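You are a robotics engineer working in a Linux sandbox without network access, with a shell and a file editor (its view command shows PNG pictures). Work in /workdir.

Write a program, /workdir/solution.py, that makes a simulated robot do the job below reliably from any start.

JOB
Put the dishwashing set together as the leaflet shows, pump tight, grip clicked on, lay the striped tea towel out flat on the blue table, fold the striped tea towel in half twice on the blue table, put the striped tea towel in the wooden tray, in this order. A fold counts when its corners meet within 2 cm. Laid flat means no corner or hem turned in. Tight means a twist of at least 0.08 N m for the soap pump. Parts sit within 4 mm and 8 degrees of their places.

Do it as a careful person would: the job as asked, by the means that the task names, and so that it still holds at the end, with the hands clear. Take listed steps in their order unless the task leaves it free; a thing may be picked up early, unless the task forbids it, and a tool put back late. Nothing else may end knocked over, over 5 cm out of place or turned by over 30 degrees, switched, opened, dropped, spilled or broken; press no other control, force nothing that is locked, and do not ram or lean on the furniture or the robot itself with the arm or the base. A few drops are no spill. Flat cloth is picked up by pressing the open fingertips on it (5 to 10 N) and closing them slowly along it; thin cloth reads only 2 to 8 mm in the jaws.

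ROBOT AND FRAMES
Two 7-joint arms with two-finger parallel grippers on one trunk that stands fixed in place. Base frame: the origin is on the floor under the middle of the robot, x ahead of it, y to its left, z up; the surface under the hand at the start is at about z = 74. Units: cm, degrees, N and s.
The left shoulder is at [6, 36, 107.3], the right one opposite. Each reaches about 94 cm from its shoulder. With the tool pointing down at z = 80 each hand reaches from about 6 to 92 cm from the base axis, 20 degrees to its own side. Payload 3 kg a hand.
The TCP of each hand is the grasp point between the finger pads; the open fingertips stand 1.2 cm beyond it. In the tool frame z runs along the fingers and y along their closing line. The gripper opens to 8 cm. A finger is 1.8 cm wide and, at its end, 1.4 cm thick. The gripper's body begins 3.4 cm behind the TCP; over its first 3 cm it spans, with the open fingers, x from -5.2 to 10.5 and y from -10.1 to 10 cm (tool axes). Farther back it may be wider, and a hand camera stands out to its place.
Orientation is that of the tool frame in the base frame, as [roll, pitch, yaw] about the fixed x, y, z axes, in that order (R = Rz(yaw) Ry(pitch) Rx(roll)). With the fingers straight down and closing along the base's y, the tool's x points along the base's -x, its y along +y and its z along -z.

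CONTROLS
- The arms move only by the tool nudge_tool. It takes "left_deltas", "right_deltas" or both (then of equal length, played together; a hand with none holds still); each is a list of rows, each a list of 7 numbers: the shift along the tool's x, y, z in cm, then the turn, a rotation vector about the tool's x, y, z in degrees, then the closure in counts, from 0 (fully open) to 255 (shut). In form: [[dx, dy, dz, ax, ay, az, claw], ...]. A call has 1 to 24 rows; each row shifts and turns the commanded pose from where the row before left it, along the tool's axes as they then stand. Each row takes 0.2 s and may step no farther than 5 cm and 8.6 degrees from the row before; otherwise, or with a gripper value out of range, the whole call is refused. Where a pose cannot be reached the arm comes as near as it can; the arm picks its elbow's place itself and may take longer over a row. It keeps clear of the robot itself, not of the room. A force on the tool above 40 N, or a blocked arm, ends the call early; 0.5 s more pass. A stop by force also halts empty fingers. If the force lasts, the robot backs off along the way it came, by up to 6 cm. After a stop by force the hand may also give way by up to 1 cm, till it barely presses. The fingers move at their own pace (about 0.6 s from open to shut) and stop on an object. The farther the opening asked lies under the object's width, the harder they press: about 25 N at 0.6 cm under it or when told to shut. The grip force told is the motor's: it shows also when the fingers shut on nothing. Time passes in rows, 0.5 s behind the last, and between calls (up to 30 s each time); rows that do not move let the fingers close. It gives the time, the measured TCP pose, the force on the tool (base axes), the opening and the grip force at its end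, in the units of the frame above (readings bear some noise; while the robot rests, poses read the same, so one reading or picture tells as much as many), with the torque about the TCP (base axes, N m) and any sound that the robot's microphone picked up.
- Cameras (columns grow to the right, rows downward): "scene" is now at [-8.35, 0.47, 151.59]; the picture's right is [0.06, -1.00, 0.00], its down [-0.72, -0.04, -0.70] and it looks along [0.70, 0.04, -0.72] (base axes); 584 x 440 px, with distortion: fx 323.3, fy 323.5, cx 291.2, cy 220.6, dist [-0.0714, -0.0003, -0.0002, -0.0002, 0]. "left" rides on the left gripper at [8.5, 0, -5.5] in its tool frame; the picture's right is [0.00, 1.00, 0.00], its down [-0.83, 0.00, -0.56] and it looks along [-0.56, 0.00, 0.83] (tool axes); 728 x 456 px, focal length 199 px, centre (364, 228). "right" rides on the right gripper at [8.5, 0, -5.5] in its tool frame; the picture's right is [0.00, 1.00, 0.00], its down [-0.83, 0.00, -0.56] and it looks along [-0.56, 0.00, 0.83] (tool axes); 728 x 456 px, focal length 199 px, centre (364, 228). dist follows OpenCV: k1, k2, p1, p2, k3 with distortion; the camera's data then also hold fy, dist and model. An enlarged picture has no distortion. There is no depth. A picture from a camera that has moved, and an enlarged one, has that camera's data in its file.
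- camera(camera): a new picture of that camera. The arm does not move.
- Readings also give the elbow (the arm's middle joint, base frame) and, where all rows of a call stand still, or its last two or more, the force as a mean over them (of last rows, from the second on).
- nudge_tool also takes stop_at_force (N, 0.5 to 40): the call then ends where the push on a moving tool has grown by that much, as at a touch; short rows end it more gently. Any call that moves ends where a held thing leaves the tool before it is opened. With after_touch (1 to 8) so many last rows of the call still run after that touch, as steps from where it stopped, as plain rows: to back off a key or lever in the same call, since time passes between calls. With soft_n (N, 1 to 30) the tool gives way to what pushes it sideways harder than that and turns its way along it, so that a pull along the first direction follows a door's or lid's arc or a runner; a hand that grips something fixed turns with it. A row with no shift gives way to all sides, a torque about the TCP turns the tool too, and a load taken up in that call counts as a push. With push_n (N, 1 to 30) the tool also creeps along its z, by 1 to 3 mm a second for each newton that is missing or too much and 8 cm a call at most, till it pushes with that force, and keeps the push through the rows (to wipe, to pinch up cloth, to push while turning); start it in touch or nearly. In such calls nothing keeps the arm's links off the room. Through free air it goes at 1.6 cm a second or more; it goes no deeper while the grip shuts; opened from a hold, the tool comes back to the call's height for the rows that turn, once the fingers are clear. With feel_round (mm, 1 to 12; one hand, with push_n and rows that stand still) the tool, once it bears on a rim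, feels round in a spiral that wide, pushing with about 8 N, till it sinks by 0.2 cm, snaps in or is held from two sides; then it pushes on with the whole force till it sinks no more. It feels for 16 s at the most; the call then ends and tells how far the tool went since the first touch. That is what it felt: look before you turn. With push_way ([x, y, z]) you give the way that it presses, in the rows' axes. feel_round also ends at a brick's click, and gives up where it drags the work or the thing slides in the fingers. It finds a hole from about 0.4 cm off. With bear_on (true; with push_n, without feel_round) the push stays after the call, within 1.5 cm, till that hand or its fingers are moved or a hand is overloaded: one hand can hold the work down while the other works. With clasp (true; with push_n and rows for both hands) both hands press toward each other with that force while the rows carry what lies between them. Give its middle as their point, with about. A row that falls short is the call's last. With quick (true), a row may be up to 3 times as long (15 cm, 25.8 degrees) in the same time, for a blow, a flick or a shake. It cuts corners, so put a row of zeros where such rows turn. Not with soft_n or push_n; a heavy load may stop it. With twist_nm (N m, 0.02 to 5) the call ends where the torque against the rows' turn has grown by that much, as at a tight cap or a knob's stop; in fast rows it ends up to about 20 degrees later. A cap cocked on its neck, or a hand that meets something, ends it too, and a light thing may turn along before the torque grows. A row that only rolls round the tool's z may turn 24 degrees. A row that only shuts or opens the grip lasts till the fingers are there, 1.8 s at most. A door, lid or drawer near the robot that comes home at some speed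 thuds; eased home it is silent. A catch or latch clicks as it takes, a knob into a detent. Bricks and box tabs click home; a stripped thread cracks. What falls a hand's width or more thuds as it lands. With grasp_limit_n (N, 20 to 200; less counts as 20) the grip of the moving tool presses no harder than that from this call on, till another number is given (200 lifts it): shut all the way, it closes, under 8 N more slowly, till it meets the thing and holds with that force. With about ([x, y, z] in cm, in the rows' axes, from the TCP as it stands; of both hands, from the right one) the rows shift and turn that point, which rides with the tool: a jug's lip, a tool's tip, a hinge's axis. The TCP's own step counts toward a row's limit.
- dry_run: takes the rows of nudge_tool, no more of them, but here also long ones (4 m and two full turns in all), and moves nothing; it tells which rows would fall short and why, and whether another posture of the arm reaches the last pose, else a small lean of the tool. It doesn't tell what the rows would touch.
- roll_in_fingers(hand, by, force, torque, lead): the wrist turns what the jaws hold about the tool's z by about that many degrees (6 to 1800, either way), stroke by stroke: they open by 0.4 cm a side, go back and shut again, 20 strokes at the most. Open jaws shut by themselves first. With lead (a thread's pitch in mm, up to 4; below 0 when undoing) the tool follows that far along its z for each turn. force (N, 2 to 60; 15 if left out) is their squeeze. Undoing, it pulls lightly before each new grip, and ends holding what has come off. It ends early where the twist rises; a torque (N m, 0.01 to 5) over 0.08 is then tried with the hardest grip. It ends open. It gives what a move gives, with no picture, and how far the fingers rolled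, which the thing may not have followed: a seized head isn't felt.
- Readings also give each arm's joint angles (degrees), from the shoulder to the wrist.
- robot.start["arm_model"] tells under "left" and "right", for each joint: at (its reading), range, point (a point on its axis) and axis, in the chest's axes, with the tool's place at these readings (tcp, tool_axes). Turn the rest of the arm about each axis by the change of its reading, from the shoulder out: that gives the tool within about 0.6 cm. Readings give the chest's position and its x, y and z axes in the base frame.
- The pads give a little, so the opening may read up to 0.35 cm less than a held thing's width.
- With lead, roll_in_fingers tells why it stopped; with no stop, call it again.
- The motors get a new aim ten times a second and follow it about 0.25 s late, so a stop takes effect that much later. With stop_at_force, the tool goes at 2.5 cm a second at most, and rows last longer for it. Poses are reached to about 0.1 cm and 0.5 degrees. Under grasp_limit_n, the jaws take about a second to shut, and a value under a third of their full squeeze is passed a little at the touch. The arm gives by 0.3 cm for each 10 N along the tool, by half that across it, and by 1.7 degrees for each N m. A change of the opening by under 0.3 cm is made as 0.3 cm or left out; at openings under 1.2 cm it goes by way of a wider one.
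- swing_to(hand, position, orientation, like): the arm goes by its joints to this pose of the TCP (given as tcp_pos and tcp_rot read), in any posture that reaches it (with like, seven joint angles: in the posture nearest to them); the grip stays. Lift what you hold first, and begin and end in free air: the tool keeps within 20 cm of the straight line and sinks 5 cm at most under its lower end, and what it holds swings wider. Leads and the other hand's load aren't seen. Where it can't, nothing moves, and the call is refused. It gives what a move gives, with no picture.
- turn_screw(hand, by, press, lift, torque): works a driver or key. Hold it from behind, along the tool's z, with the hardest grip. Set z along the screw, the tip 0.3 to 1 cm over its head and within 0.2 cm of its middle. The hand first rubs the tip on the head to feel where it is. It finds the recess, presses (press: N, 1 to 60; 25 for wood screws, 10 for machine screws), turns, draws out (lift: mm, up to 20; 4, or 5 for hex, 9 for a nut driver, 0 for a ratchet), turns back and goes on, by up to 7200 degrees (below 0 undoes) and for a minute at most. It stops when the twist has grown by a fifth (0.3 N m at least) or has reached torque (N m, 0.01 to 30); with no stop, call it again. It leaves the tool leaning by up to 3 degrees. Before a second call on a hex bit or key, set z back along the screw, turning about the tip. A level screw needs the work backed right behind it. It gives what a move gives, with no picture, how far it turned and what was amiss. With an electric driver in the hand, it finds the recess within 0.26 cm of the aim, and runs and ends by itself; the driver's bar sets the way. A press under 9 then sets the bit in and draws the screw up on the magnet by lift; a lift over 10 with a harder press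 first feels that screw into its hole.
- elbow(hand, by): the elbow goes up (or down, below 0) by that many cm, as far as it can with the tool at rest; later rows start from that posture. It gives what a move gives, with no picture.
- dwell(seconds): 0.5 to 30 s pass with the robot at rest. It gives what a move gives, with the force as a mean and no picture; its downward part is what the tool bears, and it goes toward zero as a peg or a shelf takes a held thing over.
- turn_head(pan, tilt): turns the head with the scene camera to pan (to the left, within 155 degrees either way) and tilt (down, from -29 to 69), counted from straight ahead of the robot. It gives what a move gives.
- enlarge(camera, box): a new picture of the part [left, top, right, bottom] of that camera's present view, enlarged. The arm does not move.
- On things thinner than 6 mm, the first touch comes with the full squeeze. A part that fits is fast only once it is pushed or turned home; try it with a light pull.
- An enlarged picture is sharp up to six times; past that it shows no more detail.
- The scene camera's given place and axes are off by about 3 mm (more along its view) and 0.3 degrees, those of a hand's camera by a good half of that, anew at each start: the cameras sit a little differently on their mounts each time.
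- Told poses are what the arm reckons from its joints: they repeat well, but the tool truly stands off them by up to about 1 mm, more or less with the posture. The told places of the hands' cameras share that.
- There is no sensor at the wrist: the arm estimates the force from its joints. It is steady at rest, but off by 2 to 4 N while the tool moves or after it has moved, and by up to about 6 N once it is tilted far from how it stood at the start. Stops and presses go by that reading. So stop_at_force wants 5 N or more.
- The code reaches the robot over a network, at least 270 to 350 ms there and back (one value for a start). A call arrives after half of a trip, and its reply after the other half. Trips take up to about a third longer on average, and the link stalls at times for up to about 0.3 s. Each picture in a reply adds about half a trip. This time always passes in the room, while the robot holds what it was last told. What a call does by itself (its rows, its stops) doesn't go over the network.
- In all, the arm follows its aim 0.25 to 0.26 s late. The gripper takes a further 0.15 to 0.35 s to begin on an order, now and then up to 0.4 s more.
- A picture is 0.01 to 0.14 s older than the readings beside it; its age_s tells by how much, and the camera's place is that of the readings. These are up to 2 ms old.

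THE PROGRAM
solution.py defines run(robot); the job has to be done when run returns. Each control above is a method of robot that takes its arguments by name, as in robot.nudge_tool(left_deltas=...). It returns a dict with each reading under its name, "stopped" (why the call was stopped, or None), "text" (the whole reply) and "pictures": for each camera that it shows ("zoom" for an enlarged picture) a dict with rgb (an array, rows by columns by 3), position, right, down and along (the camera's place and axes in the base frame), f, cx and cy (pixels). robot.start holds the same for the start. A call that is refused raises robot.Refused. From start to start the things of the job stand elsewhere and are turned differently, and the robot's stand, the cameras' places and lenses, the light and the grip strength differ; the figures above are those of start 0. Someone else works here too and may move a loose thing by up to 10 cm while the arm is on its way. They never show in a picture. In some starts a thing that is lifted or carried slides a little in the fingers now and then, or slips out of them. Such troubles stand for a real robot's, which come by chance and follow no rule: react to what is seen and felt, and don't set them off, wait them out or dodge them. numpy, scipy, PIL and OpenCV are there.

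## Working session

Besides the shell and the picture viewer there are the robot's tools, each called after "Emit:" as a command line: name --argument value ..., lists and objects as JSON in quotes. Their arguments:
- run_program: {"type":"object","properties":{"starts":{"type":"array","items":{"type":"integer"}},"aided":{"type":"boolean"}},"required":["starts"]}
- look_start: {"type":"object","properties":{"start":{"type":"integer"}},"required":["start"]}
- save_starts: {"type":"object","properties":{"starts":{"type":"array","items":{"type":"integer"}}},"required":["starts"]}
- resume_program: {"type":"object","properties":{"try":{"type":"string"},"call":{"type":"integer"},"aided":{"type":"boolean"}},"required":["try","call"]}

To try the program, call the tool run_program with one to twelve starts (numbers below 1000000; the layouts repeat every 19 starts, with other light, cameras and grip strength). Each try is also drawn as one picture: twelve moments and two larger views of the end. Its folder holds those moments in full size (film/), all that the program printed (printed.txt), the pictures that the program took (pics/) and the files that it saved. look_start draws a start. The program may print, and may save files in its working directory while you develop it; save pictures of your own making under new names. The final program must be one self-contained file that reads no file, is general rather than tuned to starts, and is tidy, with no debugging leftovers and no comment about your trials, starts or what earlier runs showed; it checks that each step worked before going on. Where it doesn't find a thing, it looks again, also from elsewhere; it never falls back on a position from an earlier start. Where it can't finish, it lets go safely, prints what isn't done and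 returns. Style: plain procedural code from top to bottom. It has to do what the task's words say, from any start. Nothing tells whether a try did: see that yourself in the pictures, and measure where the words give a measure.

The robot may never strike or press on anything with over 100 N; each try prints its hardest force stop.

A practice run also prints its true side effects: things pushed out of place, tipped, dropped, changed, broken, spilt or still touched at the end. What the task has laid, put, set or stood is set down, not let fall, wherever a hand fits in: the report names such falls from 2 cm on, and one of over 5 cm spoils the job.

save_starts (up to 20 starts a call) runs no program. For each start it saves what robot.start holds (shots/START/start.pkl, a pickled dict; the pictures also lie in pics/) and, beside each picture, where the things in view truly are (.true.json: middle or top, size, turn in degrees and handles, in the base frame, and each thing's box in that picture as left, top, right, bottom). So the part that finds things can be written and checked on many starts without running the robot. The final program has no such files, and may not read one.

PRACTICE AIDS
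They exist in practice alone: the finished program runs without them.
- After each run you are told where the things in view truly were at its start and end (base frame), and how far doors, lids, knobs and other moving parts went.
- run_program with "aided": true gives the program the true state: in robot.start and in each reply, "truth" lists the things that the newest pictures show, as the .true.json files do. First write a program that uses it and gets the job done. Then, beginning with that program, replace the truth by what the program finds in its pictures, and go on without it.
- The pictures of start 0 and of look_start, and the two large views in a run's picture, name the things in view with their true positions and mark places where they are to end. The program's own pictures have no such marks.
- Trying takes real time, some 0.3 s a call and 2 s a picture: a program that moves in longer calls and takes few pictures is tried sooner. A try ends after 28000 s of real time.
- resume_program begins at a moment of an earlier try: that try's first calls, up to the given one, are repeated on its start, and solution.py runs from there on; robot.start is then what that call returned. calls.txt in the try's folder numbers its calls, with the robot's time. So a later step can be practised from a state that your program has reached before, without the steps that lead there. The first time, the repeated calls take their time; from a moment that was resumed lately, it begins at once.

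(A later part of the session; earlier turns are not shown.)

```bash
cd /workdir && cat src/f_atowel.py src/i_cloth.py src/j_spread.py src/k_fold.py
```

```text
def towel_heap(view):
    """Points over the crumpled towel, for the hands to keep clear of."""
    grid = floor_grid(*world["table"], 1.0)
    yellow = sample(likeness(view, "yellow"), project(view, grid + [0, 0, 2]), cv2.BORDER_CONSTANT) > 0.5
    labels, count = ndimage.label(ndimage.binary_dilation(yellow, iterations=2))
    heap = labels == 1 + np.bincount(labels[yellow], minlength=count + 2)[1:].argmax()
    depth = ndimage.distance_transform_edt(heap)[heap]
    return np.concatenate([grid[heap] + np.outer(share * np.minimum(depth * 1.5, 7), [0, 0, 1]) for share in (0.5, 1)])


# ---------------------------------------------------------------- seeing the towel

LENGTH, WIDTH = 45.0, 30.0
STRIPE_PERIOD, YELLOW_WIDTH = 3.75, 1.5
CELL = 0.2
CORNER_LIKE = 0.5

# The table from above, in cells from an origin: where the towel lies, and where it is yellow.
Chart = namedtuple("Chart", "origin cloth yellow")

# A tip of the towel's outline: how much it looks like a corner lying flat (0 to 1), the ways of its long and short
# edge, and whether its outermost stripe is yellow.
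Tip = namedtuple("Tip", "place score long short yellow")


def chart_of(view, height=0.2):
    (front, back), (right, left) = world["table"]
    grid = floor_grid((front, back), (right, left), CELL) + [0, 0, height]
    pixels = project(view, grid)
    light, red, blue = np.moveaxis(sample(view["shades"], pixels), -1, 0)
    hidden, tray = (sample(silhouette(view, things).astype(np.float32), pixels) > 0.5
                    for things in (bodies("tray") + view["blockers"], [(MODELS["tray"], world["things"]["tray"])]))
    cloth = (red - blue > 0.19) & (np.abs(red - 0.12 + 0.2 * blue) < 0.1) & inside(view, pixels) & ~hidden
    yellow = ndimage.binary_opening(cloth & (blue < -0.72))
    cloth &= (ndimage.distance_transform_edt(~yellow) < 4.5 / CELL) & (~tray | (light > -0.4) | (blue < -0.6))
    labels, count = ndimage.label(ndimage.binary_opening(ndimage.binary_closing(cloth, iterations=2), iterations=2))
    largest = labels == 1 + np.bincount(labels[yellow], minlength=count + 2)[1:].argmax()
    cloth = ndimage.binary_fill_holes(ndimage.binary_closing(cloth) & ndimage.binary_dilation(largest, iterations=4))
    return Chart(np.array([front, right]), cloth, yellow & cloth)


def read(chart, layer, points):
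    cells = np.rint((points - chart.origin) / CELL).astype(int)
    return layer[np.clip(cells[..., 0], 0, layer.shape[0] - 1), np.clip(cells[..., 1], 0, layer.shape[1] - 1)]


def cloth_points(chart):
    return chart.origin + CELL * np.argwhere(chart.cloth)


def rim_points(chart):
    contours = cv2.findContours(chart.cloth.astype(np.uint8), cv2.RETR_EXTERNAL, cv2.CHAIN_APPROX_NONE)[0]
    return chart.origin + CELL * max(contours, key=cv2.contourArea)[:, 0, ::-1]


def patch(firsts, seconds):
    return np.stack(np.meshgrid(firsts, seconds), -1).reshape(-1, 2)


def as_corner(chart, place):
    """The corner that best matches the chart about this place."""
    places = place + patch(*[np.arange(-0.8, 0.9, 0.2)] * 2)
    axes = np.array([turn(z=angle)[:2, :2].T * [[1], [side]] for angle in range(0, 360, 5) for side in (1, -1)])
    along, off = np.arange(0.4, 4.2, 0.6), [-0.45, -1.0]
    inner = patch(along[::2], np.arange(0.35, 5.3, 0.45))

    def shown(layer, points):
        return read(chart, layer, places[:, None, None] + points @ axes)

    shape = (shown(chart.cloth, np.r_[patch(along, [0.35]), patch([0.35], along)]).mean(-1)
             * (1 - shown(chart.cloth, patch(along, off)).mean(-1)) * (1 - shown(chart.cloth, patch(off, along)).mean(-1)))
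    yellow = shown(chart.yellow, inner)
    patterns = [(inner[:, 1] + lead) % STRIPE_PERIOD < YELLOW_WIDTH for lead in (YELLOW_WIDTH, 0)]
    scores = np.array([shape * (yellow[..., pattern].mean(-1) - yellow[..., ~pattern].mean(-1)) for pattern in patterns])
    colour, where, which = np.unravel_index(scores.argmax(), scores.shape)
    return Tip(places[where], scores.max(), *axes[which], bool(colour))


def tips_of(chart):
    """The pointed places of the towel's outline, the best corners first."""
    rim = rim_points(chart)
    share = read(chart, ndimage.gaussian_filter(chart.cloth.astype(float), 1.5 / CELL), rim)
    pointed = (share == ndimage.minimum_filter1d(share, int(4 / CELL), mode="wrap")) & (share < 0.42)
    return sorted((as_corner(chart, place) for place in rim[pointed]), key=lambda tip: -tip.score)


def edge_run(chart, tip):
    """How far from the corner its long edge lies on top: so far its outermost stripe goes on unbroken."""
    steps = np.arange(1.5, LENGTH, 0.5)
    slope, bend = patch(np.arange(-0.25, 0.26, 0.02), np.arange(-0.012, 0.0121, 0.001)).T[..., None]
    points = tip.place + steps[:, None] * tip.long + (0.9 + slope * steps + bend * steps ** 2)[..., None] * tip.short
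    same = read(chart, chart.yellow if tip.yellow else chart.cloth & ~chart.yellow, points)
    return 1.5 + 0.5 * np.cumprod(same[:, 1:] | same[:, :-1], axis=1).sum(1).max()


def leads_to(chart, tip, place):
    """Whether the tip is a corner whose long edge lies on top and runs to the place."""
    offset = place - tip.place
    return (tip.score > CORNER_LIKE and LENGTH - 11 < np.linalg.norm(offset) < LENGTH + 2 and unit(offset) @ tip.long > 0.85
            and edge_run(chart, tip) > LENGTH / 2)


def oblong(chart):
    """The corners of the smallest rectangle round the towel, in turn, the first two on a side along the stripes."""
    corners = cv2.boxPoints(cv2.minAreaRect(rim_points(chart).astype(np.float32))).astype(float)
    points = cloth_points(chart)
    changes = [(read(chart, chart.yellow, points) != read(chart, chart.yellow, points + unit(corners[k + 1] - corners[k]))).mean()
               for k in (0, 1)]
    return np.roll(corners, -np.argmin(changes), axis=0)


def sides_of(corners):
    """The rectangle's size along and across the stripes."""
    return np.linalg.norm(np.diff(corners[:3], axis=0), axis=1)


def flat_corners(chart, tips):
    """The towel's own corners, in the order of oblong, if it lies flat with no corner or hem turned in; else None."""
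    clear = [tip for tip in tips if tip.score > 0.8]
    if len(clear) < 4:
        return None
    corners = np.array([min(clear, key=lambda tip: np.linalg.norm(tip.place - corner)).place for corner in oblong(chart)])
    lacking = np.tile([LENGTH, WIDTH], 2) - np.linalg.norm(corners - np.roll(corners, -1, 0), axis=1)
    note("flat", fmt(lacking, 1))
    return corners if np.abs(lacking).max() < 1.6 and chart.cloth.sum() * CELL ** 2 > 0.95 * LENGTH * WIDTH else None
# ---------------------------------------------------------------- handling cloth

PINCH = 4.0
INSET = 1.2
HEM = INSET + 0.7 + PINCH
TOUCHING = TABLE + 1.3
OTHER = {"left": "right", "right": "left"}
INWARD = {"left": -90.0, "right": 90.0}

# A pinch: the tool's pose as the fingertips touch, and how far the hand slides along its y while they close.
# At an edge it slides so that the inner finger stands still and the outer one draws the hem in.
Pinch = namedtuple("Pinch", "pose slide camera_out")
holding = {}


def spot(depth, width, height=0.0):
    """The place so far behind the table's front edge, to the left of the tray's rim, and over the fingertips' touch."""
    return np.array([world["table"][0][0] + depth, world["things"]["tray"][1, 3] + 11 + width, TOUCHING + height])


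def in_range(hand, pose):
    return 23 < arm_stretch(hand, pose) < 68


def reaching(hand, position, yaw):
    """The pose with the fingers down, or leaning from or to the shoulder as little as the arm needs to get there."""
    upright = pointing_down(position, yaw)
    twist = wrist_turn(hand, upright)
    rotation = pointing_down([0, 0, 0], yaw + np.clip(twist, -135, 135) - twist)
    axis = np.cross([*unit(position[:2] - SHOULDERS[hand]), 0], [0, 0, 1])
    poses = [shift(*position) @ turn(*lean * axis) @ rotation for lean in sorted(range(-30, 72, 2), key=abs)]
    return next((pose for pose in poses if in_range(hand, pose)), poses[-1])


def hand_points(pose):
    shares = np.indices((5, 9, 4)).reshape(3, -1).T / [4, 8, 3]
    return apply(pose, np.concatenate([low + shares * np.subtract(high, low) for low, high in HAND_BOXES]))


def plan_pinch(hand, centre, closing, camera_side, slide=0.0, other=None):
    """A pinch about the centre with the fingers closing, and the hand sliding, that way; or None.

    The camera goes to its side if the wrist allows. The hand tilts as far as it has to for reach and for room.
    """
    points = obstacles() if other is None else np.r_[obstacles(), hand_points(other)]
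    sides = sorted((1, -1), key=lambda side: side * (closing[1] * camera_side[0] - closing[0] * camera_side[1]))
    for side in sides:
        for tilt in sorted(range(-18, 40, 3), key=abs):
            pose = pointing_down([*centre, TOUCHING], heading(side * closing) - 90, tilt)
            pose[:2, 3] -= 1.2 * pose[:2, 2]
            stops = pose, raised(pose, 5), pose @ shift(y=side * slide)
            if (abs(wrist_turn(hand, pose)) < 142 and all(in_range(hand, stop) for stop in stops)
                    and min(clearance(stop, HAND_BOXES, points) for stop in stops) > 1
                    and clearance(pose, finger_boxes(0, PINCH), points) > 0.2):
                return Pinch(pose, side * slide, side == sides[0])
    return None


def pinch_at_tip(hand, chart, tip, other=None):
    """The pinch that takes the towel by this tip, with both fingertips on cloth; or None."""
    if tip.score > CORNER_LIKE:
        outer, inward, away = tip.place + INSET * (tip.long + tip.short), tip.short, -tip.long
    else:
        deep = chart.origin + CELL * np.argwhere(ndimage.binary_erosion(chart.cloth, iterations=int(1.8 / CELL)))
        distances = np.linalg.norm(deep - tip.place, axis=1)
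        outer = deep[distances.argmin()]
        inward, away = unit(deep[distances < distances.min() + 7].mean(0) - outer), SHOULDERS[hand] - outer
    return plan_pinch(hand, outer + (PINCH / 2 + 0.7) * inward, inward, away, PINCH / 2, other)


def move_both(goals, step=4.0, **options):
    """Moves the hands together, each to its goal. Gives why they stopped early, or None."""
    count = max(len(between(hand, tool(hand), goal, step)) for hand, goal in goals.items())
    return play({hand: between(hand, tool(hand), goal, count=count) for hand, goal in goals.items()}, **options)


def work_fingers(slides, widths, force):
    """Presses on the cloth while the fingers go through the widths and each hand slides along its y."""
    rows = {}
    for hand, slide in slides.items():
        rows[hand + "_deltas"] = ([[0, 0, 0, 0, 0, 0, state["claw"][hand]]] * 3
                                  + [[0, slide / len(widths), 0, 0, 0, 0, claw_for(width)] for width in widths])
        state["claw"][hand] = claw_for(widths[-1])
    command("nudge_tool", **rows, push_n=force, grasp_limit_n=200)


def take_hold(pinches):
    """Presses the open fingertips on the cloth and closes them along it."""
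    for hand, pinch in pinches.items():
        state["claw"][hand] = claw_for(PINCH)
        note("take", hand, fmt(pose_numbers(hand, pinch.pose), 1), pinch.slide)
    for hand, pinch in pinches.items():
        travel(hand, raised(pinch.pose, 8))
    move_both({hand: raised(pinch.pose, 2) for hand, pinch in pinches.items()}, step=2.0)
    move_both({hand: raised(pinch.pose, 0.3) for hand, pinch in pinches.items()}, step=0.5, stop_at_force=6)
    work_fingers({hand: pinch.slide for hand, pinch in pinches.items()}, np.linspace(PINCH, 0, 8)[1:], 7)
    holding.update(pinches)
    note("pinch", *[opening(hand) for hand in pinches])
    carry_cloth({hand: raised(tool(hand), 3) for hand in pinches}, step=1.5)


def carry_cloth(goals, step=4.0, **options):
    stopped = move_both(goals, step, **options)
    if any(opening(hand) < 0.1 for hand in goals) or (stopped and not options):
        raise Setback(f"the towel slipped or was held fast: {stopped}")


def yaw_of(hand):
    return pose_numbers(hand, tool(hand))[3]


def lifted(hand, height):
    return reaching(hand, tool(hand)[:3, 3] + [0, 0, height], yaw_of(hand))


def release(*hands, smooth=False):
    """Opens the fingers, if asked while pressing so that the hem is drawn flat again, and lifts the hands."""
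    slides = {hand: -holding.pop(hand).slide for hand in hands}
    if smooth:
        work_fingers(slides, np.linspace(0, PINCH, 8)[1:], 5)
    else:
        state["claw"].update({hand: claw_for(PINCH + 1) for hand in hands})
        play({hand: [tool(hand)] * 3 for hand in hands})
    move_both({hand: raised(tool(hand), 4) for hand in hands}, step=2.0)
    move_both({hand: lifted(hand, 10) for hand in hands})


def stand_back(hand):
    x, y, _ = spot(8, 70 if hand == "left" else -18)
    move(hand, lifted(hand, max(100 - tool(hand)[2, 3], 0)), reaching(hand, np.array([x, y, 108]), 0))


def see_towel(hand="left", centre=None, height=0.2):
    """Looks down on the towel's part of the table."""
    if OTHER[hand] not in holding:
        stand_back(OTHER[hand])
    x, y, _ = spot(NEAR + WIDTH / 2, LEFT - LENGTH / 2) if centre is None else centre
    travel(hand, overhead(hand, x, y, 34))
    view = look(hand, [x, y, TABLE], 25)
    view["blockers"] += [(dict(solids=[box(*zip(*corners)) for corners in HAND_BOXES + finger_boxes(0, 1)]), tool(OTHER[hand]))]
    chart = chart_of(view, height)
    if chart.cloth.sum() * CELL ** 2 < 40:
        raise Setback("the towel was not seen")
    tips = tips_of(chart)
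    note("chart", view, chart, tips)
    return chart, tips


# ---------------------------------------------------------------- laying the towel out

# The flat towel's near edge and its left edge, as depth and width.
NEAR, LEFT = 2.0, LENGTH + 2.5
ROUNDS = 5


def string_out():
    """Lets the towel hang from the right hand, then draws it along the table, so that its lowest corner trails."""
    carry_cloth({"right": lifted("right", 28)})
    for width, height in ((38, 54), (38, 50), (16, 30), (-12, 8)):
        carry_cloth({"right": reaching("right", spot(16, width, height), 60)}, step=3.0)


def side_by_side(depth, height, span):
    """The poses in which the hands hold the towel up along the table, the left one over its left edge."""
    poses = {}
    for hand, width in (("left", LEFT - INSET), ("right", LEFT - INSET - span)):
        yaw = INWARD[hand] if holding[hand].camera_out else -INWARD[hand]
        poses[hand] = reaching(hand, spot(depth, width, max(height, 3) if width < 2 else height), yaw)
    return poses


def stretch():
    """Lifts the towel by both pinches and draws it taut. Gives the span between the hands."""
    span = max(np.linalg.norm(tool("left")[:2, 3] - tool("right")[:2, 3]) - 3, 24)
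    carry_cloth({hand: lifted(hand, 8) for hand in holding})
    carry_cloth(side_by_side(16, 38, span))
    carry_cloth(side_by_side(16, 38, np.hypot(LENGTH, WIDTH)), stop_at_force=6)
    span = np.linalg.norm(tool("left")[:3, 3] - tool("right")[:3, 3]) - 0.5
    note("span", span)
    return span


def lay_down(span, way):
    """Lays the hanging towel down by drawing it toward the robot (way -1) or away from it (way 1)."""
    hanging = WIDTH - HEM
    end = NEAR + WIDTH / 2 + way * (WIDTH / 2 - HEM)
    carry_cloth(side_by_side(16, 38, span))
    carry_cloth(side_by_side(end - way * (hanging + 4), hanging + 3, span))
    carry_cloth(side_by_side(end - way * 3, 3, span), step=2.5)
    carry_cloth(side_by_side(end, 0.5, span), step=1.5)


def laying_way(tip, hand):
    """The way to lay the towel down in so that this corner comes to lie as it lay."""
    return np.sign(np.linalg.det([tip.long, tip.short]) * INWARD[hand])


def take_first(hand, chart, tips):
    """Pinches the first of the tips that the hand can get at. Gives that tip."""
    other = tool(OTHER[hand]) if OTHER[hand] in holding else None
    for tip in tips:
        pinch = pinch_at_tip(hand, chart, tip, other)
        if pinch:
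            note("tip", fmt(tip.place, 1), "%.2f" % tip.score)
            if other is None:
                stand_back(OTHER[hand])
            take_hold({hand: pinch})
            return tip
    raise Setback(f"the {hand} hand cannot get at the towel")


def lay_by_edge(chart, tips, way):
    """If a long edge lies open from corner to corner, lays the towel anew by it, if possible that way. Gives the way taken."""
    edges = [(left, right) for left in tips for right in tips if left.place[1] > right.place[1] + 20 and left.yellow == right.yellow
             and leads_to(chart, left, right.place) and leads_to(chart, right, left.place)]
    for left, right in sorted(edges, key=lambda edge: -edge[0].score - edge[1].score - 0.5 * way * laying_way(edge[0], "left")):
        pinches = {"right": pinch_at_tip("right", chart, right), "left": pinch_at_tip("left", chart, left)}
        if all(pinches.values()):
            take_hold(dict(reversed(pinches.items())))
            lay_down(stretch(), laying_way(left, "left"))
            release("left", "right", smooth=True)
            return laying_way(left, "left")
    return 0


def open_out(chart, tips):
    """Takes a corner, finds the other end of its long edge, and lays the towel down by both. Gives the way of that."""
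    first = take_first("right", chart, sorted(tips, key=lambda tip: -tip.score - 0.004 * tip.place[1]))
    single = first.score > 0.7 and opening("right") < 0.36
    string_out()
    way = laying_way(first, "right")
    for attempt in range(3 if single else 0):
        chart, tips = see_towel("left", spot(17, 33))
        held = tool("right")[:2, 3]
        ends = sorted((tip for tip in tips if np.linalg.norm(tip.place - held) > 24),
                      key=lambda tip: -np.linalg.norm(tip.place - held) - 8 * tip.score - 50 * leads_to(chart, tip, held))
        take_first("left", chart, ends)
        span = stretch()
        if span < LENGTH:
            lay_down(span, way)
            release("left", "right", smooth=span > LENGTH - 4)
            return way
        lay_down(span, -way * (-1) ** attempt)
        release("left")
    release("right")
    return 0


def lay_flat():
    """Works on the towel till it is seen to lie flat. Gives its corners."""
    way, world["towel"] = 0, np.zeros((0, 3))
    for _ in range(ROUNDS):
        try:
            chart, tips = see_towel()
            corners = flat_corners(chart, tips)
            if corners is not None:
                return corners
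            way = lay_by_edge(chart, tips, -way) or open_out(chart, tips)
        except Setback as setback:
            note("SETBACK", setback)
            if holding:
                release(*holding)
    raise Setback("the towel could not be laid flat")
# ---------------------------------------------------------------- folding the towel and putting it away

def crease_pinches(ends, closing):
    """The two hands' pinches at the ends of a fold line, cameras outward, given to the hands so that they tilt least."""
    options = []
    for left, right in (ends, ends[::-1]):
        pinches = {"left": plan_pinch("left", left, closing, left - right)}
        pinches["right"] = pinches["left"] and plan_pinch("right", right, closing, right - left, other=pinches["left"].pose)
        if all(pinches.values()):
            options.append((sum(arm_stretch(hand, pinch.pose) ** 2 for hand, pinch in pinches.items()), pinches))
    if not options:
        raise Setback("the hands cannot get at the towel's middle")
    return min(options, key=lambda option: option[0])[1]


def fold(corners, insets, middle, way):
    """Folds the towel in half across the side between the first two corners.

    It is lifted by both ends of the fold line, so that its halves hang back to back, and laid down by drawing it
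    along the way, to lie about the middle.
    """
    half = np.linalg.norm(corners[1] - corners[0]) / 2 - PINCH / 2
    ends = np.array([corners[0] + corners[1], corners[2] + corners[3]]) / 2
    ends += np.outer([insets[0], -insets[1]], unit(ends[1] - ends[0]))
    pinches = crease_pinches(ends, unit(corners[1] - corners[0] + corners[2] - corners[3]))
    take_hold(pinches)
    skew = wrap(heading(way) - heading(ends[1] - ends[0]) - 90, 180)
    offsets = {hand: turn(z=skew) @ shift(*-ends.mean(0)) @ pinch.pose for hand, pinch in pinches.items()}

    def both(place, height):
        poses = {hand: shift(*place, height) @ offset for hand, offset in offsets.items()}
        return {hand: pose if in_range(hand, pose) else reaching(hand, pose[:3, 3], heading(pose[:2, 1]) - 90) for hand, pose in poses.items()}

    end = middle + way * (half - PINCH / 2) / 2
    carry_cloth(both(ends.mean(0), half + 3), step=2.5)
    carry_cloth(both(end - way * (half + 6), half + 2), step=2.5)
    carry_cloth(both(end - way * 4, 2.5), step=2.0)
    carry_cloth(both(end, 0.8), step=1.5)
    release("left", "right")


def folded_to(length, width, hand="left", centre=None, height=0.5):
    """The corners of the towel, if it lies folded to this size with its layers even."""
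    chart, _ = see_towel(hand, centre, height)
    corners = oblong(chart)
    excess = sides_of(corners) - [length, width]
    fill = chart.cloth.sum() * CELL ** 2 / sides_of(corners).prod()
    note("folded", fmt(excess, 1), "%.2f" % fill)
    if np.abs(excess).max() > 2.5 or fill < 0.85:
        raise Setback("the towel's corners do not meet")
    return corners


def fold_twice(corners):
    """Folds the flat towel across its length, then across its width. Gives its corners then."""
    middle = spot(NEAR + WIDTH / 2, 0)[:2]
    middle[1] = np.clip(0, middle[1] + 22, middle[1] + 28)
    fold(corners, (INSET, INSET), middle, np.array([0, -1]))
    corners = folded_to(LENGTH / 2, WIDTH)
    fold(np.roll(corners, 1, 0), (2.0, 2.0), middle - [3, 0], np.array([-1, 0]))
    return folded_to(LENGTH / 2, WIDTH / 2, height=1.0)


def put_in_tray(corners):
    """Takes the folded towel by its closed end, which is the right one, and draws it down into the tray."""
    end, other = sorted([(corners[1] + corners[2]) / 2, (corners[3] + corners[0]) / 2], key=lambda point: point[1])
    inward = unit(other - end)
    pinch = plan_pinch("right", end + (HEM + 0.5 - PINCH / 2) * inward, inward, np.array([-1, 0]), PINCH / 2)
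    if pinch is None:
        raise Setback("the right hand cannot get at the folded towel")
    stand_back("left")
    take_hold({"right": pinch})
    hanging = LENGTH / 2 - HEM - 0.5
    tray = world["things"]["tray"]
    way = np.sign(pinch.slide * tray[0, 0]) * tray[:3, 0]
    yaw = heading(-np.sign(pinch.slide) * way) - 90
    end = tray[:3, 3] + way * (LENGTH / 4 - HEM - 0.5) + [0, 0, TOUCHING - TABLE + 0.5]
    carry_cloth({"right": lifted("right", hanging + 3)}, step=2.0)
    for back, height, step in ((hanging + 2, hanging + 6, 2.5), (hanging + 2, hanging + 2, 2.0), (2.5, 2.5, 2.0), (0, 0.8, 1.5)):
        carry_cloth({"right": reaching("right", end - back * way + [0, 0, height], yaw)}, step=step)
    release("right", smooth=True)
    return folded_to(LENGTH / 2, WIDTH / 2, "right", tray[:3, 3], 1.5)
```

```bash
cd /workdir && cat src/f_look.py dev/aid.py dev/towel.py dev/e12.py; cat ch.sh lg.sh mk.sh
```

```text
# ---------------------------------------------------------------- looking

PARTS = ["stand", "pink pad", "blue pad", "bottle", "cake", "brush head", "brush grip", "insert", "cup", "pump"]
PARKED = {"left": pointing_down([30, 62, 112]), "right": pointing_down([30, -58, 112])}
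FOUND, CONFIRMED = 0.3, 0.21
HAND_SHOWS_FROM_ROW = 386
lenses = {}


def learn_lenses():
    """Notes each camera's lens, and how it sits on its carrier."""
    for camera, picture in state["reading"]["pictures"].items():
        frame = shift(*picture["position"])
        frame[:3, :3] = np.transpose([picture["right"], picture["down"], picture["along"]])
        lenses[camera] = dict(mount=frame if camera == "scene" else inverse(tool(camera)) @ frame, error=np.zeros(3),
                              f=picture["f"], cx=picture["cx"], cy=picture["cy"], size=picture["rgb"].shape[1::-1])


def look(camera, centre=None, radius=None):
    """An enlarged view of a ball round the centre; without one, of all that the camera sees."""
    lens = lenses[camera]
    carrier = np.eye(4) if camera == "scene" else tool(camera)
    size = np.array(lens["size"])
    room = size if camera == "scene" else size * [1, HAND_SHOWS_FROM_ROW / size[1]]
    middle, half = room / 2, size / 2 * room[1] / size[1]
    if centre is not None:
        x, y, depth = apply(inverse(carrier @ lens["mount"]), centre)
        depth = max(depth, 2.0)
        half = size / size[1] * np.clip(lens["f"] * radius * np.linalg.norm([x, y, depth]) / depth ** 2, size[1] / 12, half[1])
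        middle = np.clip([lens["cx"] + lens["f"] * x / depth, lens["cy"] + lens["f"] * y / depth], half, room - half)
    picture = state["robot"].enlarge(camera=camera, box=[int(edge) for edge in np.r_[middle - half, middle + half]])
    blockers = [] if camera == "scene" else [(hand_model(opening(camera)), carrier)]
    view = as_view(picture["pictures"]["zoom"], blockers, lens.get("table_blueness"))
    lens.setdefault("table_blueness", view["table_blueness"])
    view.update(axes=carrier[:3, :3], position=view["position"] + carrier[:3, :3] @ lens["error"])
    return view


def middle_of(name, frame=None):
    points = MODELS[name]["points"]
    return apply(world["things"][name] if frame is None else frame, (points.min(0) + points.max(0)) / 2)


def radius_of(name):
    return np.linalg.norm(np.ptp(MODELS[name]["points"], axis=0)) / 2


def bodies(*but):
    return [(MODELS[name], frame) for name, frame in world["things"].items() if name not in but]


def set_place(name, frame):
    """Notes a thing's place. What sits in the organizer goes with it."""
    for part in world["seated"] if name == "organizer" else []:
        world["things"][part] = frame @ inverse(world["things"][name]) @ world["things"][part]
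    world["things"][name] = frame


def park(*hands):
    for hand in hands:
        here = tool(hand)
        move(hand, raised(here, max(100 - here[2, 3], 0)), PARKED[hand])


def overhead(hand, x, y, height=30.0):
    """A pose from which the hand's camera looks straight down on the place, or as nearly as the arm reaches."""
    offset = np.array([x + 7, y]) - SHOULDERS[hand]
    return pointing_down([*SHOULDERS[hand] + unit(offset) * min(np.linalg.norm(offset), 70), TABLE + height], tilt=17)


def look_down(hand, x, y, height=30.0, load=(), but=()):
    travel(hand, overhead(hand, x, y, height), load, but)
    return look(hand, [x, y, TABLE], 0.72 * (height + 8))


def find(views, name, area, rests=None):
    """Searches the area for the thing and notes where it is. Gives whether it was found."""
    (front, back), (right, left) = world["table"]
    area = np.clip(area[0], front + 1, back), np.clip(area[1], right, left - 1)
    matches = [search(views, name, rests or RESTS[name], area, bodies(name))]
    if name == "pump" and "stand" in world["things"]:
        hanging = world["things"]["stand"] @ shift(z=8.5)
        matches += [judge(views, name, hanging @ turn(z=yaw), table_ways(FULL_TURN), bodies(name)) for yaw in FULL_TURN]
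    score, frame = max(matches, key=lambda match: match[0])
    note("find", name, score, frame)
    found = score > FOUND and middle_of(name, frame)[0] > front
    if found:
        set_place(name, frame)
    return found


def around(point, reach):
    return (point[0] - reach, point[0] + reach), (point[1] - reach, point[1] + reach)


def look_for(name, load=(), but=()):
    """Finds a thing that is not where it was, and may have fallen over: first round there, then all over the table."""
    (front, _), (_, left) = world["table"]
    places = [(front + depth, left - width) for width in (15, 40, 65) for depth in (12, 30)]
    if name in world["things"]:
        x, y, _ = middle_of(name)
        places = [(x, y), (x + 5, y - 8), (x - 3, y + 8)] + sorted(places, key=lambda place: np.hypot(place[0] - x, place[1] - y))
    rests = RESTS[name] + [(FALLEN_OVER[name], FULL_TURN)] if name in FALLEN_OVER else None
    for place in places:
        if find([look_down("left", *place, 26, load, but)], name, around(place, 20), rests):
            return
    raise Setback(f"the {name} was not found")


def calibrate():
    """Sees the organizer from several sides, which tells where it is and how far the left camera sits off its mount."""
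    equations, seen, views = [np.c_[np.zeros((3, 2)), np.eye(3) / 20]], [np.zeros(3)], []
    for yaw, offset in ((-75, 2), (0, -6), (0, 3), (75, 2)):
        centre = middle_of("organizer")
        travel("left", pointing_down(centre + [0, 0, 16], yaw) @ shift(x=offset))
        views.append(look("left", centre, 12.5))
        sight = unit(centre - views[-1]["position"])
        ways = table_ways(range(0, 360, 6)) + [[*0.5 * sight, 0, 0, 0]]
        score, frame = max((judge(views[-1:], "organizer", world["things"]["organizer"], ways, bodies("organizer"),
                                  (spread, 0.6, 0.3, 0.1)) for spread in (1.0, 1.5, 2.0)), key=lambda match: match[0])
        if score < FOUND:
            return False
        weights = np.eye(3) - 0.6 * np.outer(sight, sight)
        equations.append(weights @ np.c_[np.eye(3)[:, :2], -views[-1]["axes"]])
        seen.append(weights @ (apply(frame, [0, 0, 3]) - [0, 0, TABLE + 3]))
    solution, misfit = np.linalg.lstsq(np.concatenate(equations), np.concatenate(seen), rcond=None)[:2]
    note("calibrate", solution, misfit)
    if misfit[0] > 0.05:
        return False
    lenses["left"]["error"] += solution[2:]
    for view in views:
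        view["position"] += view["axes"] @ solution[2:]
    frame[:3, 3] = *solution[:2], TABLE
    world["things"]["organizer"] = fit(views, MODELS["organizer"], frame, ways[:3], bodies("organizer"), (0.3, 0.1))[0]
    world["things"]["leaflet"] = fit(views, MODELS["leaflet"], world["things"]["leaflet"], ways[:3], bodies("leaflet"), (2, 1, 0.3))[0]
    return True


def survey():
    """Finds the table and everything on it."""
    learn_lenses()
    play({hand: between(hand, tool(hand), PARKED[hand], count=24) for hand in PARKED})
    scene = look("scene")
    world["table"] = (front, back), (right, left) = table_area(scene)
    world["things"]["leaflet"] = find_leaflet(scene, world["table"])
    find([scene], "tray", world["table"])
    views = [look_down("left", front + 19, left - width) for width in (22, 58)]
    world["towel"] = towel_heap(views[1])
    area = (front, front + 44), (left - 88, left)
    found = find(views, "organizer", area)
    for attempt in range(4):
        if attempt or not found:
            look_for("organizer")
        if calibrate():
            break
    else:
        raise Setback("the organizer could not be measured")
    for view in views:
        view["position"] += view["axes"] @ lenses["left"]["error"]
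    for name in [name for name in PARTS if not find(views, name, area)]:
        look_for(name)


NAMES={'stoneware organizer':'organizer','drain insert':'insert','amber soap bottle':'bottle','brush cup':'cup','dish soap cake':'cake','pot brush head':'brush head','pot brush grip':'brush grip','pump stand':'stand'}
def tr(name): return [t for t in state['reading']['truth'] if t['name']==name]
def brief(t): return (t['centre'],t['yaw'],t['tilt'])
def show(tag,h='left'):
    r=state['reading']; n=pose_numbers(h,tool(h))
    print(tag,'t',r['t'],np.round(n,2).tolist(),'F',r[h+'_contact_force'],'T',r[h+'_ft_torque'],'w',r[h+'_grip_width'],r[h+'_gripper_force'],r['stopped'] or '',[l for l in r['text'].split('\n') if 'sound' in l or 'heard' in l or 'felt' in l] or '')
def joints(h='left'): return state['reading'][h+'_joint angles']
def zoom_box(c,P,rad,W,H):
    u,v=project(c,P); z=(np.array(P)-c['position'])@c['along']
    hh=min(max(c['f']*rad/z,H/12),H/2); hw=hh*W/H
    u=np.clip(u,hw,W-hw); v=np.clip(v,hh,H-hh)
    return [int(b) for b in (u-hw,v-hh,u+hw,v+hh)]
def zoom_hand(h,P,rad):
    T=tool(h); R=T[:3,:3]
    c=dict(position=apply(T,[8.5,0,-5.5]),right=R@[0,1,0],down=R@[-.827,0,-.562],along=R@[-.562,0,.827],f=198.9,cx=364,cy=228)
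    return state['robot'].enlarge(camera=h,box=zoom_box(c,P,rad,728,456))['pictures']['zoom']
def zoom_scene(P,rad):
    c={k:np.array(v) for k,v in state['scene'].items() if k in('position','right','down','along','f','cx','cy')}
    return state['robot'].enlarge(camera='scene',box=zoom_box(c,P,rad,584,440))['pictures']['zoom']
def aided_world():
    W=world['things']; W.clear(); pads=[]
    for t in state['reading']['truth']:
        if t['name'] in NAMES: W[NAMES[t['name']]]=shift(*t['centre'][:2],t['foot_top_z'][0])@turn(z=t['yaw'])
        if t['name']=='scouring pad': pads.append(shift(*t['centre'][:2],t['foot_top_z'][0])@turn(z=t['yaw']))
        if t['name']=='leaflet':
            F=shift(*t['centre'][:2],74)@turn(z=t['yaw'])
            world['fixed']=apply(F,[[a,-9.65+s*.4,s] for a in np.arange(-21,21.1,1.) for s in np.arange(0,26.6,1.)])
        if t['name']=='striped tea towel':
            c=np.array(t['corners'])[:,:2]; m=c.mean(0)
            world['towel']=np.array([[*(m+(a+(b-a)*s-m)*k),74+h] for a,b in zip(c,np.roll(c,1,0)) for s in np.linspace(0,1,12) for k,h in ((1,1),(1,3),(.7,5),(.3,7))])
    if len(pads)==2: W['pink pad'],W['blue pad']=pads
    for t in tr('soap pump'): state['pump']=t
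def begin(robot):
    state['robot']=robot; state['reading']=robot.start
    if 'scene' in robot.start.get('pictures',{}): state['scene']=robot.start['pictures']['scene']
    for h in ('left','right'):
        state['claw'][h]=claw_for(opening(h)) if robot.start[h+'_gripper_force']<5 else 255
TRUE={v:k for k,v in NAMES.items()}; TRUE.update({'pink pad':'scouring pad','blue pad':'scouring pad','pump':'soap pump','tray':'wooden tray'})
VERB={'find':0,'recheck':0,'plan':0,'grip':0,'above':0}
def truth_of(name,frame):
    c=middle_of(name,frame); T=[t for t in state['reading'].get('truth',[]) if t['name']==TRUE.get(name) and 'centre' in t]
    return (min(T,key=lambda t:np.linalg.norm(c-t['centre'])),c) if T else (None,c)
def err(name,frame):
    if frame is None: return 'none'
    t,c=truth_of(name,frame)
    if t is None: return '@'+fmt(c)
    e=c-t['centre']; s='e'+fmt(e@tool('left')[:3,:3])
    if name in('organizer','insert','pink pad','blue pad'): s+=' y%.1f'%wrap(heading(frame[:,0])-t['yaw'],360 if name=='organizer' else 180)
    if t['tilt']>1 : s+=' tilt%d/%d'%(t['tilt'],np.degrees(np.arccos(np.clip(frame[2,2],-1,1))))
    return s
def fmt(a,n=2): return '['+' '.join('%.*f'%(n,x) for x in np.ravel(a))+']'
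LOG=open('log.txt','w')
def say(*a):
    LOG.write('%6.1f '%state['reading']['t']+' '.join(str(x) for x in a)+'\n'); LOG.flush()
def sounds():
    r=state['reading']; return {k:v for k,v in r.items() if 'sound' in k or 'heard' in k or 'felt' in k or 'feel' in k} or ''
def note(kind,*a):
    r=state['reading']
    if kind in('find','recheck','target'): say(kind,a[0],'%.2f'%a[1],err(a[0],a[2]))
    elif kind=='calibrate': say(kind,fmt(a[0][2:]),fmt(a[1],3))
    elif kind=='plan': say(kind,a[0],'%.2f'%a[1],*[fmt(pose_numbers('left',p),0) for p in a[2:]])
    elif kind=='verify': say(kind,a[0],'%.2f'%a[1],err(a[0],a[2]),'off',fmt(a[3]),'lean %.2f %.0f'%a[4:])
    elif kind=='grip': say(kind,a[0],opening('left'),r['left_gripper_force'],'q',fmt(joints(),0))
    elif kind=='held':
        name,kept,score,d=a; H=tool('left'); say(kind,name,'w',opening('left'),'kin',err(name,H@state['held']),'%.2f %.2f slide %.2f'%(kept,score,d))
    elif kind in('above','lowered','seated','feel'):
        t,_=truth_of(a[0],world['things'][a[0]] if kind=='seated' else tool('left')@state['held']); o=tr('stoneware organizer'); rel=''
        if t and o: rel=fmt(apply(inverse(shift(*o[0]['centre'][:2],74)@turn(z=o[0]['yaw'])),t['centre']))+' yaw %d tilt %d'%(t['yaw']-o[0]['yaw'],t['tilt'])
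        say(kind,a[0],*['%.2f'%x for x in a[1:]],rel,'F',r['left_contact_force'],(r['stopped'] or '')[:50])
    else: say(kind,*a)
_command=command
def command(name,**k):
    r=_command(name,**k)
    extra=[l for l in r.get('text','').split('\n') if any(w in l for w in('sound','heard','click','thud','crack','left the','short'))]
    if extra or (r.get('stopped') and 'stop_at_force' not in k): say('   !',name,(r.get('stopped') or '')[:130],[e[:150] for e in extra if not e.startswith('stopped')])
    return r
import time
def tow():
    t=tr('striped tea towel')
    return (' '.join(fmt(c,1) for c in t[0]['own_corners'])+' open %s top %s'%(t[0]['lies_open'],t[0]['top_z'])) if t else ''
NCH=[0]
def drawchart(view,ch,tips,half=(22,34),s=8):
    P=cloth_points(ch); c=(P.min(0)+P.max(0))/2
    G=floor_grid((c[0]-half[0],c[0]+half[0]),(c[1]-half[1],c[1]+half[1]),1/s)[::-1,::-1][:2*half[0]*s,:2*half[1]*s]+[0,0,.2]
    im=sample(view['rgb'][:,:,::-1].copy(),project(view,G),cv2.BORDER_CONSTANT)
    px=lambda p:(int((c[1]-p[1]+half[1])*s),int((c[0]-p[0]+half[0])*s))
    for p in rim_points(ch)[::2]: cv2.circle(im,px(p),0,(255,0,0),-1)
    for t in tips:
        if t.score<.25: cv2.circle(im,px(t.place),3,(120,0,120),-1); continue
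        col=(0,0,255) if t.score>CORNER_LIKE else (120,0,120)
        cv2.line(im,px(t.place),px(t.place+4*t.long),col,2); cv2.line(im,px(t.place),px(t.place+2*t.short),col,1)
        cv2.putText(im,'%d%s'%(100*t.score,'WY'[t.yellow]),px(t.place),0,.55,(0,0,0),2,cv2.LINE_AA)
    for t in tr('striped tea towel'):
        for k,q in enumerate(t['own_corners']): cv2.putText(im,str(k),(px(q)[0]-5,px(q)[1]+5),0,.55,(0,255,0),2)
    cv2.putText(im,'#%d t%d'%(NCH[0],state['reading']['t']),(3,16),0,.55,(255,255,255),1)
    cv2.imwrite('chart%02d.jpg'%NCH[0],im); NCH[0]+=1
_note=note
def note(kind,*a):
    if kind=='chart':
        say('chart #%d'%NCH[0],'area %.2f'%(a[1].cloth.sum()*CELL**2/LENGTH/WIDTH),tow()); drawchart(*a[:3])
    elif kind=='span': say(kind,'%.1f'%a[0],state['reading']['left_contact_force'],state['reading']['right_contact_force'],tow())
    else: _note(kind,*a)
def true_world(T):
    t=[t.get('centre') or t['top'] for t in T if t['name'] in('tray','wooden tray')][0]; W=world['things']; W.clear()
    world['table']=(t[0]-20.1,t[0]+39.9),(t[1]-23,t[1]+97); W['tray']=shift(t[0],t[1],74)
    for t in T:
        if t['name']=='leaflet': W['leaflet']=shift(*t['centre'][:2],74)@turn(z=t['yaw']+90)@shift(x=-9.65)
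        if t['name']=='pump stand': W['stand']=shift(*t['centre'][:2],74)@turn(z=t['yaw'])
def fresh_lenses():
    P={c:state['robot'].camera(camera=c) for c in('scene','left','right')}
    state['reading']=dict(state['reading'],pictures={c:P[c]['pictures'][c] for c in P}); learn_lenses()
    return [t for c in P for t in P[c]['truth']]
def clear_table():
    """dev only: throws the parts off to the left"""
    play({hand: between(hand, tool(hand), PARKED[hand], count=24) for hand in PARKED})
    T=state['robot'].camera(camera='scene')['truth']; true_world(T); ty=world['things']['tray'][1,3]; f=world['table'][0][0]
    L=[t for t in T if t['name'] in TRUE.values() and t['name'] not in('wooden tray','pump stand') and (t['centre'][1]-ty<68 or 'organ' in t['name'])]
    for t in sorted(L,key=lambda t:-t['centre'][2]):
        c=np.array(t['centre']); yaw=t['yaw']; z=max(2*c[2]-74-1.8,75.5)
        if 'organ' in t['name']: c[:2]+=2.1*turn(z=yaw)[:2,0]; yaw+=90; z=76.6
        if 'pad' in t['name']: z=78
        if 'pump' in t['name']: z=76
        yaw=wrap(yaw+45,180)-45
        state['claw']['left']=claw_for(4 if 'organ' in t['name'] else 7.5)
        move('left',reaching('left',np.r_[c[:2],96],yaw),reaching('left',np.r_[c[:2],z],yaw)); set_fingers('left',0)
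        move('left',reaching('left',np.r_[c[:2],96],yaw),reaching('left',np.array([max(f-8,22),ty+112,96]),-20)); set_fingers('left',8)
def clear_parts():
    """dev only: throws the loose parts off to the left and pretends they are seated"""
    ty=world['things']['tray'][1,3]; f=world['table'][0][0]
    park('left'); T=state['robot'].camera(camera='scene')['truth']
    for n in SEATS:
        t=truth_of(n,world['things'][n])[0] if 0 else None
    L=[t for t in T if t['name'] in TRUE.values() and t['name'] not in('wooden tray','pump stand','stoneware organizer') and t['centre'][1]-ty<70]
    for t in sorted(L,key=lambda t:-t['centre'][2]):
        c=np.array(t['centre']); yaw=t['yaw']; z=max(2*c[2]-74-1.8,75.5)
        if 'pad' in t['name']: z=78
        if 'pump' in t['name']: z=76
        yaw=wrap(yaw+45,180)-45
        state['claw']['left']=claw_for(7.5)
        try:
            move('left',reaching('left',np.r_[c[:2],96],yaw),reaching('left',np.r_[c[:2],z],yaw)); set_fingers('left',0)
            move('left',reaching('left',np.r_[c[:2],96],yaw),reaching('left',np.array([max(f-8,22),ty+112,96]),-20)); set_fingers('left',8)
        except Setback as e: say('clear',e)
    for n in SEATS: world['things'][n]=seat_of(n)
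NS=[0]
def snap(tag=''):
    c=np.mean([tool(h)[:3,3] for h in holding],axis=0) if holding else spot(17,22)
    c[2]=74+(c[2]-74)*.45
    v=look('scene',c,26 if len(holding)!=1 else 22); im=cv2.resize(v['rgb'][:,:,::-1],(400,300),interpolation=cv2.INTER_AREA)
    cv2.putText(im,'s%d t%d %s'%(NS[0],state['reading']['t'],tag),(3,16),0,.55,(0,0,255),2); cv2.imwrite('snap%03d.jpg'%NS[0],im); NS[0]+=1
_carry=carry_cloth
import sys
def carry_cloth(goals,step=4.0,**o):
    if state['reading']['t']>LIMIT[0]: raise TimeoutError
    _carry(goals,step,**o); who=sys._getframe(1).f_code.co_name
    miss=[np.linalg.norm(tool(h)[:3,3]-g[:3,3]) for h,g in goals.items()]
    if max(miss)>1 and not o: say('  miss',who,fmt(miss,1))
    if who in('fold','put_in_tray') or (who=='lay_down' and step!=4.0): snap(who)
_release=release
def release(*h,**k):
    _release(*h,**k); say('released',h,k,tow())
LIMIT=[1e9]
def run(robot):
    begin(robot)
    try:
        survey(); persist(shift_organizer,PARTITION)
    except Setback as e: say('GAVE UP',e)
    say('organizer',err('organizer',world['things']['organizer']),fmt(world['things']['organizer'][:2,3]-spot(0,-11)[:2],1))
    clear_parts(); say('cleared'); t0=state['reading']['t']; LIMIT[0]=t0+650
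    try:
        try: corners=lay_flat()
        except Setback as e:
            say('NOT FLAT',e); corners=oblong(see_towel()[0])
        say('FLAT',tr('striped tea towel'))
        corners=fold_twice(corners); say('FOLDED',tr('striped tea towel'))
        put_in_tray(corners); say('IN TRAY',tr('striped tea towel'))
    except (Setback,TimeoutError) as e:
        say('GAVE UP',repr(e))
        if holding: release(*holding)
    park('left','right')
#!/bin/bash
# ch.sh RUN START [first last] [cols scale]: sheet of chart pictures
rm -f v.png; python - "$@" <<'P'
import sys,glob; from tools import *
a=sys.argv[1:]; F=[f for s in a[1].split(',') for f in sorted(glob.glob(f'runs/{a[0]}_start{s}/chart*.jpg'))[int(a[2]) if len(a)>2 else 0:int(a[3]) if len(a)>3 else 99]]
sheet(F,'v.png',int(a[4]) if len(a)>4 else 4,float(a[5]) if len(a)>5 else .65)
P
#!/bin/bash
# lg.sh run pattern [starts]
r=$1; p=$2; shift 2
for d in runs/${r}_start*; do s=${d##*start}; if [ $# -gt 0 ] && [[ ! " $* " =~ " $s " ]]; then continue; fi; echo "== $s"; grep -E "$p" $d/log.txt | sed 's/-0\.00/0/g; s/0\.00\b/0/g; s/  */ /g' | cut -c1-${W:-170}; done
#!/bin/bash
# usage: ./mk.sh abcde [extra files]
cd /workdir; p=$1; shift
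cat $(ls src/[$p]_*.py) "$@" > solution.py && python -m py_compile solution.py && wc -l solution.py
```

```bash
cd /workdir && cat runs/019_start7/log.txt | cut -c1-220 | tail -50; echo; tail -75 runs/019_start7/calls.txt | cut -c1-140 | head -80
```

```text
 262.5 chart #0 area 0.20 [52.8 -5.5 74.9] [63.9 -2.9 75.5] [50.9 -1.2 78.5] [42.2 -15.3 74.8] open 0.16 top 81.8
 262.5 tip [36.4 -14.5] 0.51
 266.8 take right [38.8 -11.2 75.3 -20.0 -0.0 0.0] 2.0
 276.2 pinch 0.62
 285.2    ! nudge_tool  ['right hand out of reach, approached as far as the arm can: row 2 (row 2: the arm would meet the other arm; short by 1.8 cm and 3.0 degrees)']
 285.2   miss string_out [1.9]
 296.4 released ('right',) {} [46.7 4.9 74.1] [51.0 9.9 74.3] [43.2 -15.7 74.1] [45.8 -30.3 74.6] open 0.36 top 78.6
 302.5 chart #1 area 0.42 [46.7 4.9 74.1] [51.0 9.9 74.3] [43.2 -15.7 74.1] [45.8 -30.3 74.6] open 0.36 top 78.6
 302.5 tip [51.0 10.1] 1.00
 306.8 take right [49.7 6.2 75.3 -35.0 -0.0 0.0] -2.0
 317.2 pinch 0.23
 325.9    ! nudge_tool  ['right hand out of reach, approached as far as the arm can: row 2 (row 2: the arm would meet the other arm; short by 1.7 cm and 3.0 degrees)']
 325.9   miss string_out [1.7]
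 335.4 chart #2 area 0.57 [50.4 -14.6 74.1] [43.4 -32.7 80.9] [48.3 -3.8 74.1] [40.5 14.9 74.5] open 0.5 top 83.8
 335.4 tip [40.6 14.9] 0.96
 335.4 take left [44.0 12.8 75.3 -105.0 -0.0 -0.0] 2.0
 347.3 pinch 0.0
 348.7 SETBACK the towel slipped or was held fast: None
 353.8 released ('right', 'left') {} [50.4 -14.5 74.1] [48.6 -35.8 74.6] [48.4 -4.0 74.1] [40.7 15.2 74.5] open 0.56 top 79.5
 360.9 chart #3 area 0.63 [50.4 -14.5 74.1] [48.6 -35.8 74.6] [48.4 -4.0 74.1] [40.7 15.2 74.5] open 0.56 top 79.5
 360.9 tip [40.8 15.1] 1.00
 365.2 take right [44.2 13.0 75.3 75.0 -0.0 -0.0] -2.0
 376.0 pinch 0.0
 377.5 SETBACK the towel slipped or was held fast: None
 382.2 released ('right',) {} [50.4 -14.4 74.1] [48.5 -35.8 74.6] [48.5 -3.9 74.1] [40.8 15.3 74.5] open 0.57 top 79.4
 389.3 chart #4 area 0.63 [50.4 -14.4 74.1] [48.5 -35.8 74.6] [48.5 -3.9 74.1] [40.8 15.3 74.5] open 0.57 top 79.4
 389.3 tip [41.0 15.5] 0.96
 393.5 take right [44.4 13.4 75.3 75.0 -0.0 -0.0] -2.0
 403.4 pinch 0.0
 404.8 SETBACK the towel slipped or was held fast: None
 409.8 released ('right',) {} [50.4 -14.4 74.1] [48.4 -35.8 74.6] [48.6 -3.9 74.1] [42.3 15.4 74.5] open 0.56 top 79.4
 417.1 chart #5 area 0.63 [50.4 -14.4 74.1] [48.4 -35.8 74.6] [48.6 -3.9 74.1] [42.3 15.4 74.5] open 0.56 top 79.4
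 417.1 tip [42.6 15.5] 0.91
 421.3 take right [45.8 13.1 75.3 70.0 -0.0 -0.0] -2.0
 431.4 pinch 0.0
 432.9 SETBACK the towel slipped or was held fast: None
 437.8 released ('right',) {} [50.4 -14.4 74.1] [48.1 -35.5 74.6] [48.8 -3.7 74.1] [43.7 15.0 74.5] open 0.55 top 79.4
 437.8 NOT FLAT the towel could not be laid flat
 445.1 chart #6 area 0.62 [50.4 -14.4 74.1] [48.1 -35.5 74.6] [48.8 -3.7 74.1] [43.7 15.0 74.5] open 0.55 top 79.4
 445.1 FLAT [{'name': 'striped tea towel', 'centre': [46.6, -9.4, 75.4], 'corners': [[48.1, -35.5, 74.6], [54.7, 9.8, 75.9], [43.7, 15.0, 74.5], [40.3, -30.2, 75.7]], 'top_z': 79.4, 'own_corners': [[50.4, -14.4, 74.1], [
 445.1 take left [37.9 -8.3 75.3 -14.5 -0.0 0.0] 0.0
 445.1 take right [58.0 -13.5 75.3 165.5 -0.0 -0.0] -0.0
 462.6    ! nudge_tool stopped in row 9 (right hand): the held thing left the tool; the commanded pose is now the measured one []
 462.6 pinch 0.55 0.47
 466.2    ! nudge_tool  ['left hand out of reach, approached as far as the arm can: row 4 (row 4: the arm would meet the other arm; short by 1.3 cm and 1.0 degrees)']
 466.2   miss fold [14.6 13.5]
 483.2 released ('left', 'right') {} [37.5 9.3 74.1] [54.6 13.4 74.1] [61.8 4.5 75.7] [33.6 13.9 74.6] open 0.39 top 79.4
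 492.8 chart #7 area 0.41 [37.5 9.3 74.1] [54.6 13.4 74.1] [61.8 4.5 75.7] [33.6 13.9 74.6] open 0.39 top 79.4
 492.8 folded [1.3 -0.7] 0.80
 492.8 GAVE UP Setback("the towel's corners do not meet")

112 325.9 s nudge_tool
113 329.0 s nudge_tool
114 332.4 s nudge_tool
115 335.4 s nudge_tool
116 335.8 s enlarge
117 341.1 s nudge_tool
118 342.8 s nudge_tool
119 344.5 s nudge_tool
120 347.3 s nudge_tool
121 348.7 s nudge_tool
122 351.0 s nudge_tool
123 352.4 s nudge_tool
124 353.8 s nudge_tool
125 356.5 s nudge_tool
126 360.9 s nudge_tool
127 361.2 s enlarge
128 365.2 s nudge_tool
129 370.1 s nudge_tool
130 371.5 s nudge_tool
131 373.2 s nudge_tool
132 376.0 s nudge_tool
133 377.5 s nudge_tool
134 379.3 s nudge_tool
135 380.8 s nudge_tool
136 382.2 s nudge_tool
137 385.9 s nudge_tool
138 389.3 s nudge_tool
139 389.6 s enlarge
140 393.5 s nudge_tool
141 397.5 s nudge_tool
142 398.9 s nudge_tool
143 400.6 s nudge_tool
144 403.4 s nudge_tool
145 404.8 s nudge_tool
146 406.9 s nudge_tool
147 408.3 s nudge_tool
148 409.8 s nudge_tool
149 413.5 s nudge_tool
150 417.1 s nudge_tool
151 417.4 s enlarge
152 421.3 s nudge_tool
153 425.3 s nudge_tool
154 426.9 s nudge_tool
155 428.6 s nudge_tool
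156 431.4 s nudge_tool
157 432.9 s nudge_tool
158 434.9 s nudge_tool
159 436.4 s nudge_tool
160 437.8 s nudge_tool
161 441.5 s nudge_tool
162 445.1 s nudge_tool
163 445.4 s enlarge
164 449.0 s nudge_tool
165 455.3 s nudge_tool
166 456.9 s nudge_tool
167 458.5 s nudge_tool
168 462.6 s nudge_tool
169 464.1 s nudge_tool
170 466.2 s nudge_tool
171 466.5 s enlarge
172 470.3 s nudge_tool
173 470.6 s enlarge
174 475.0 s nudge_tool
175 475.3 s enlarge
176 476.9 s nudge_tool
177 477.3 s enlarge
178 480.3 s nudge_tool
179 481.8 s nudge_tool
180 483.2 s nudge_tool
181 488.9 s nudge_tool
182 490.1 s nudge_tool
183 492.8 s nudge_tool
184 493.1 s enlarge
185 498.0 s nudge_tool
186 500.1 s nudge_tool
```

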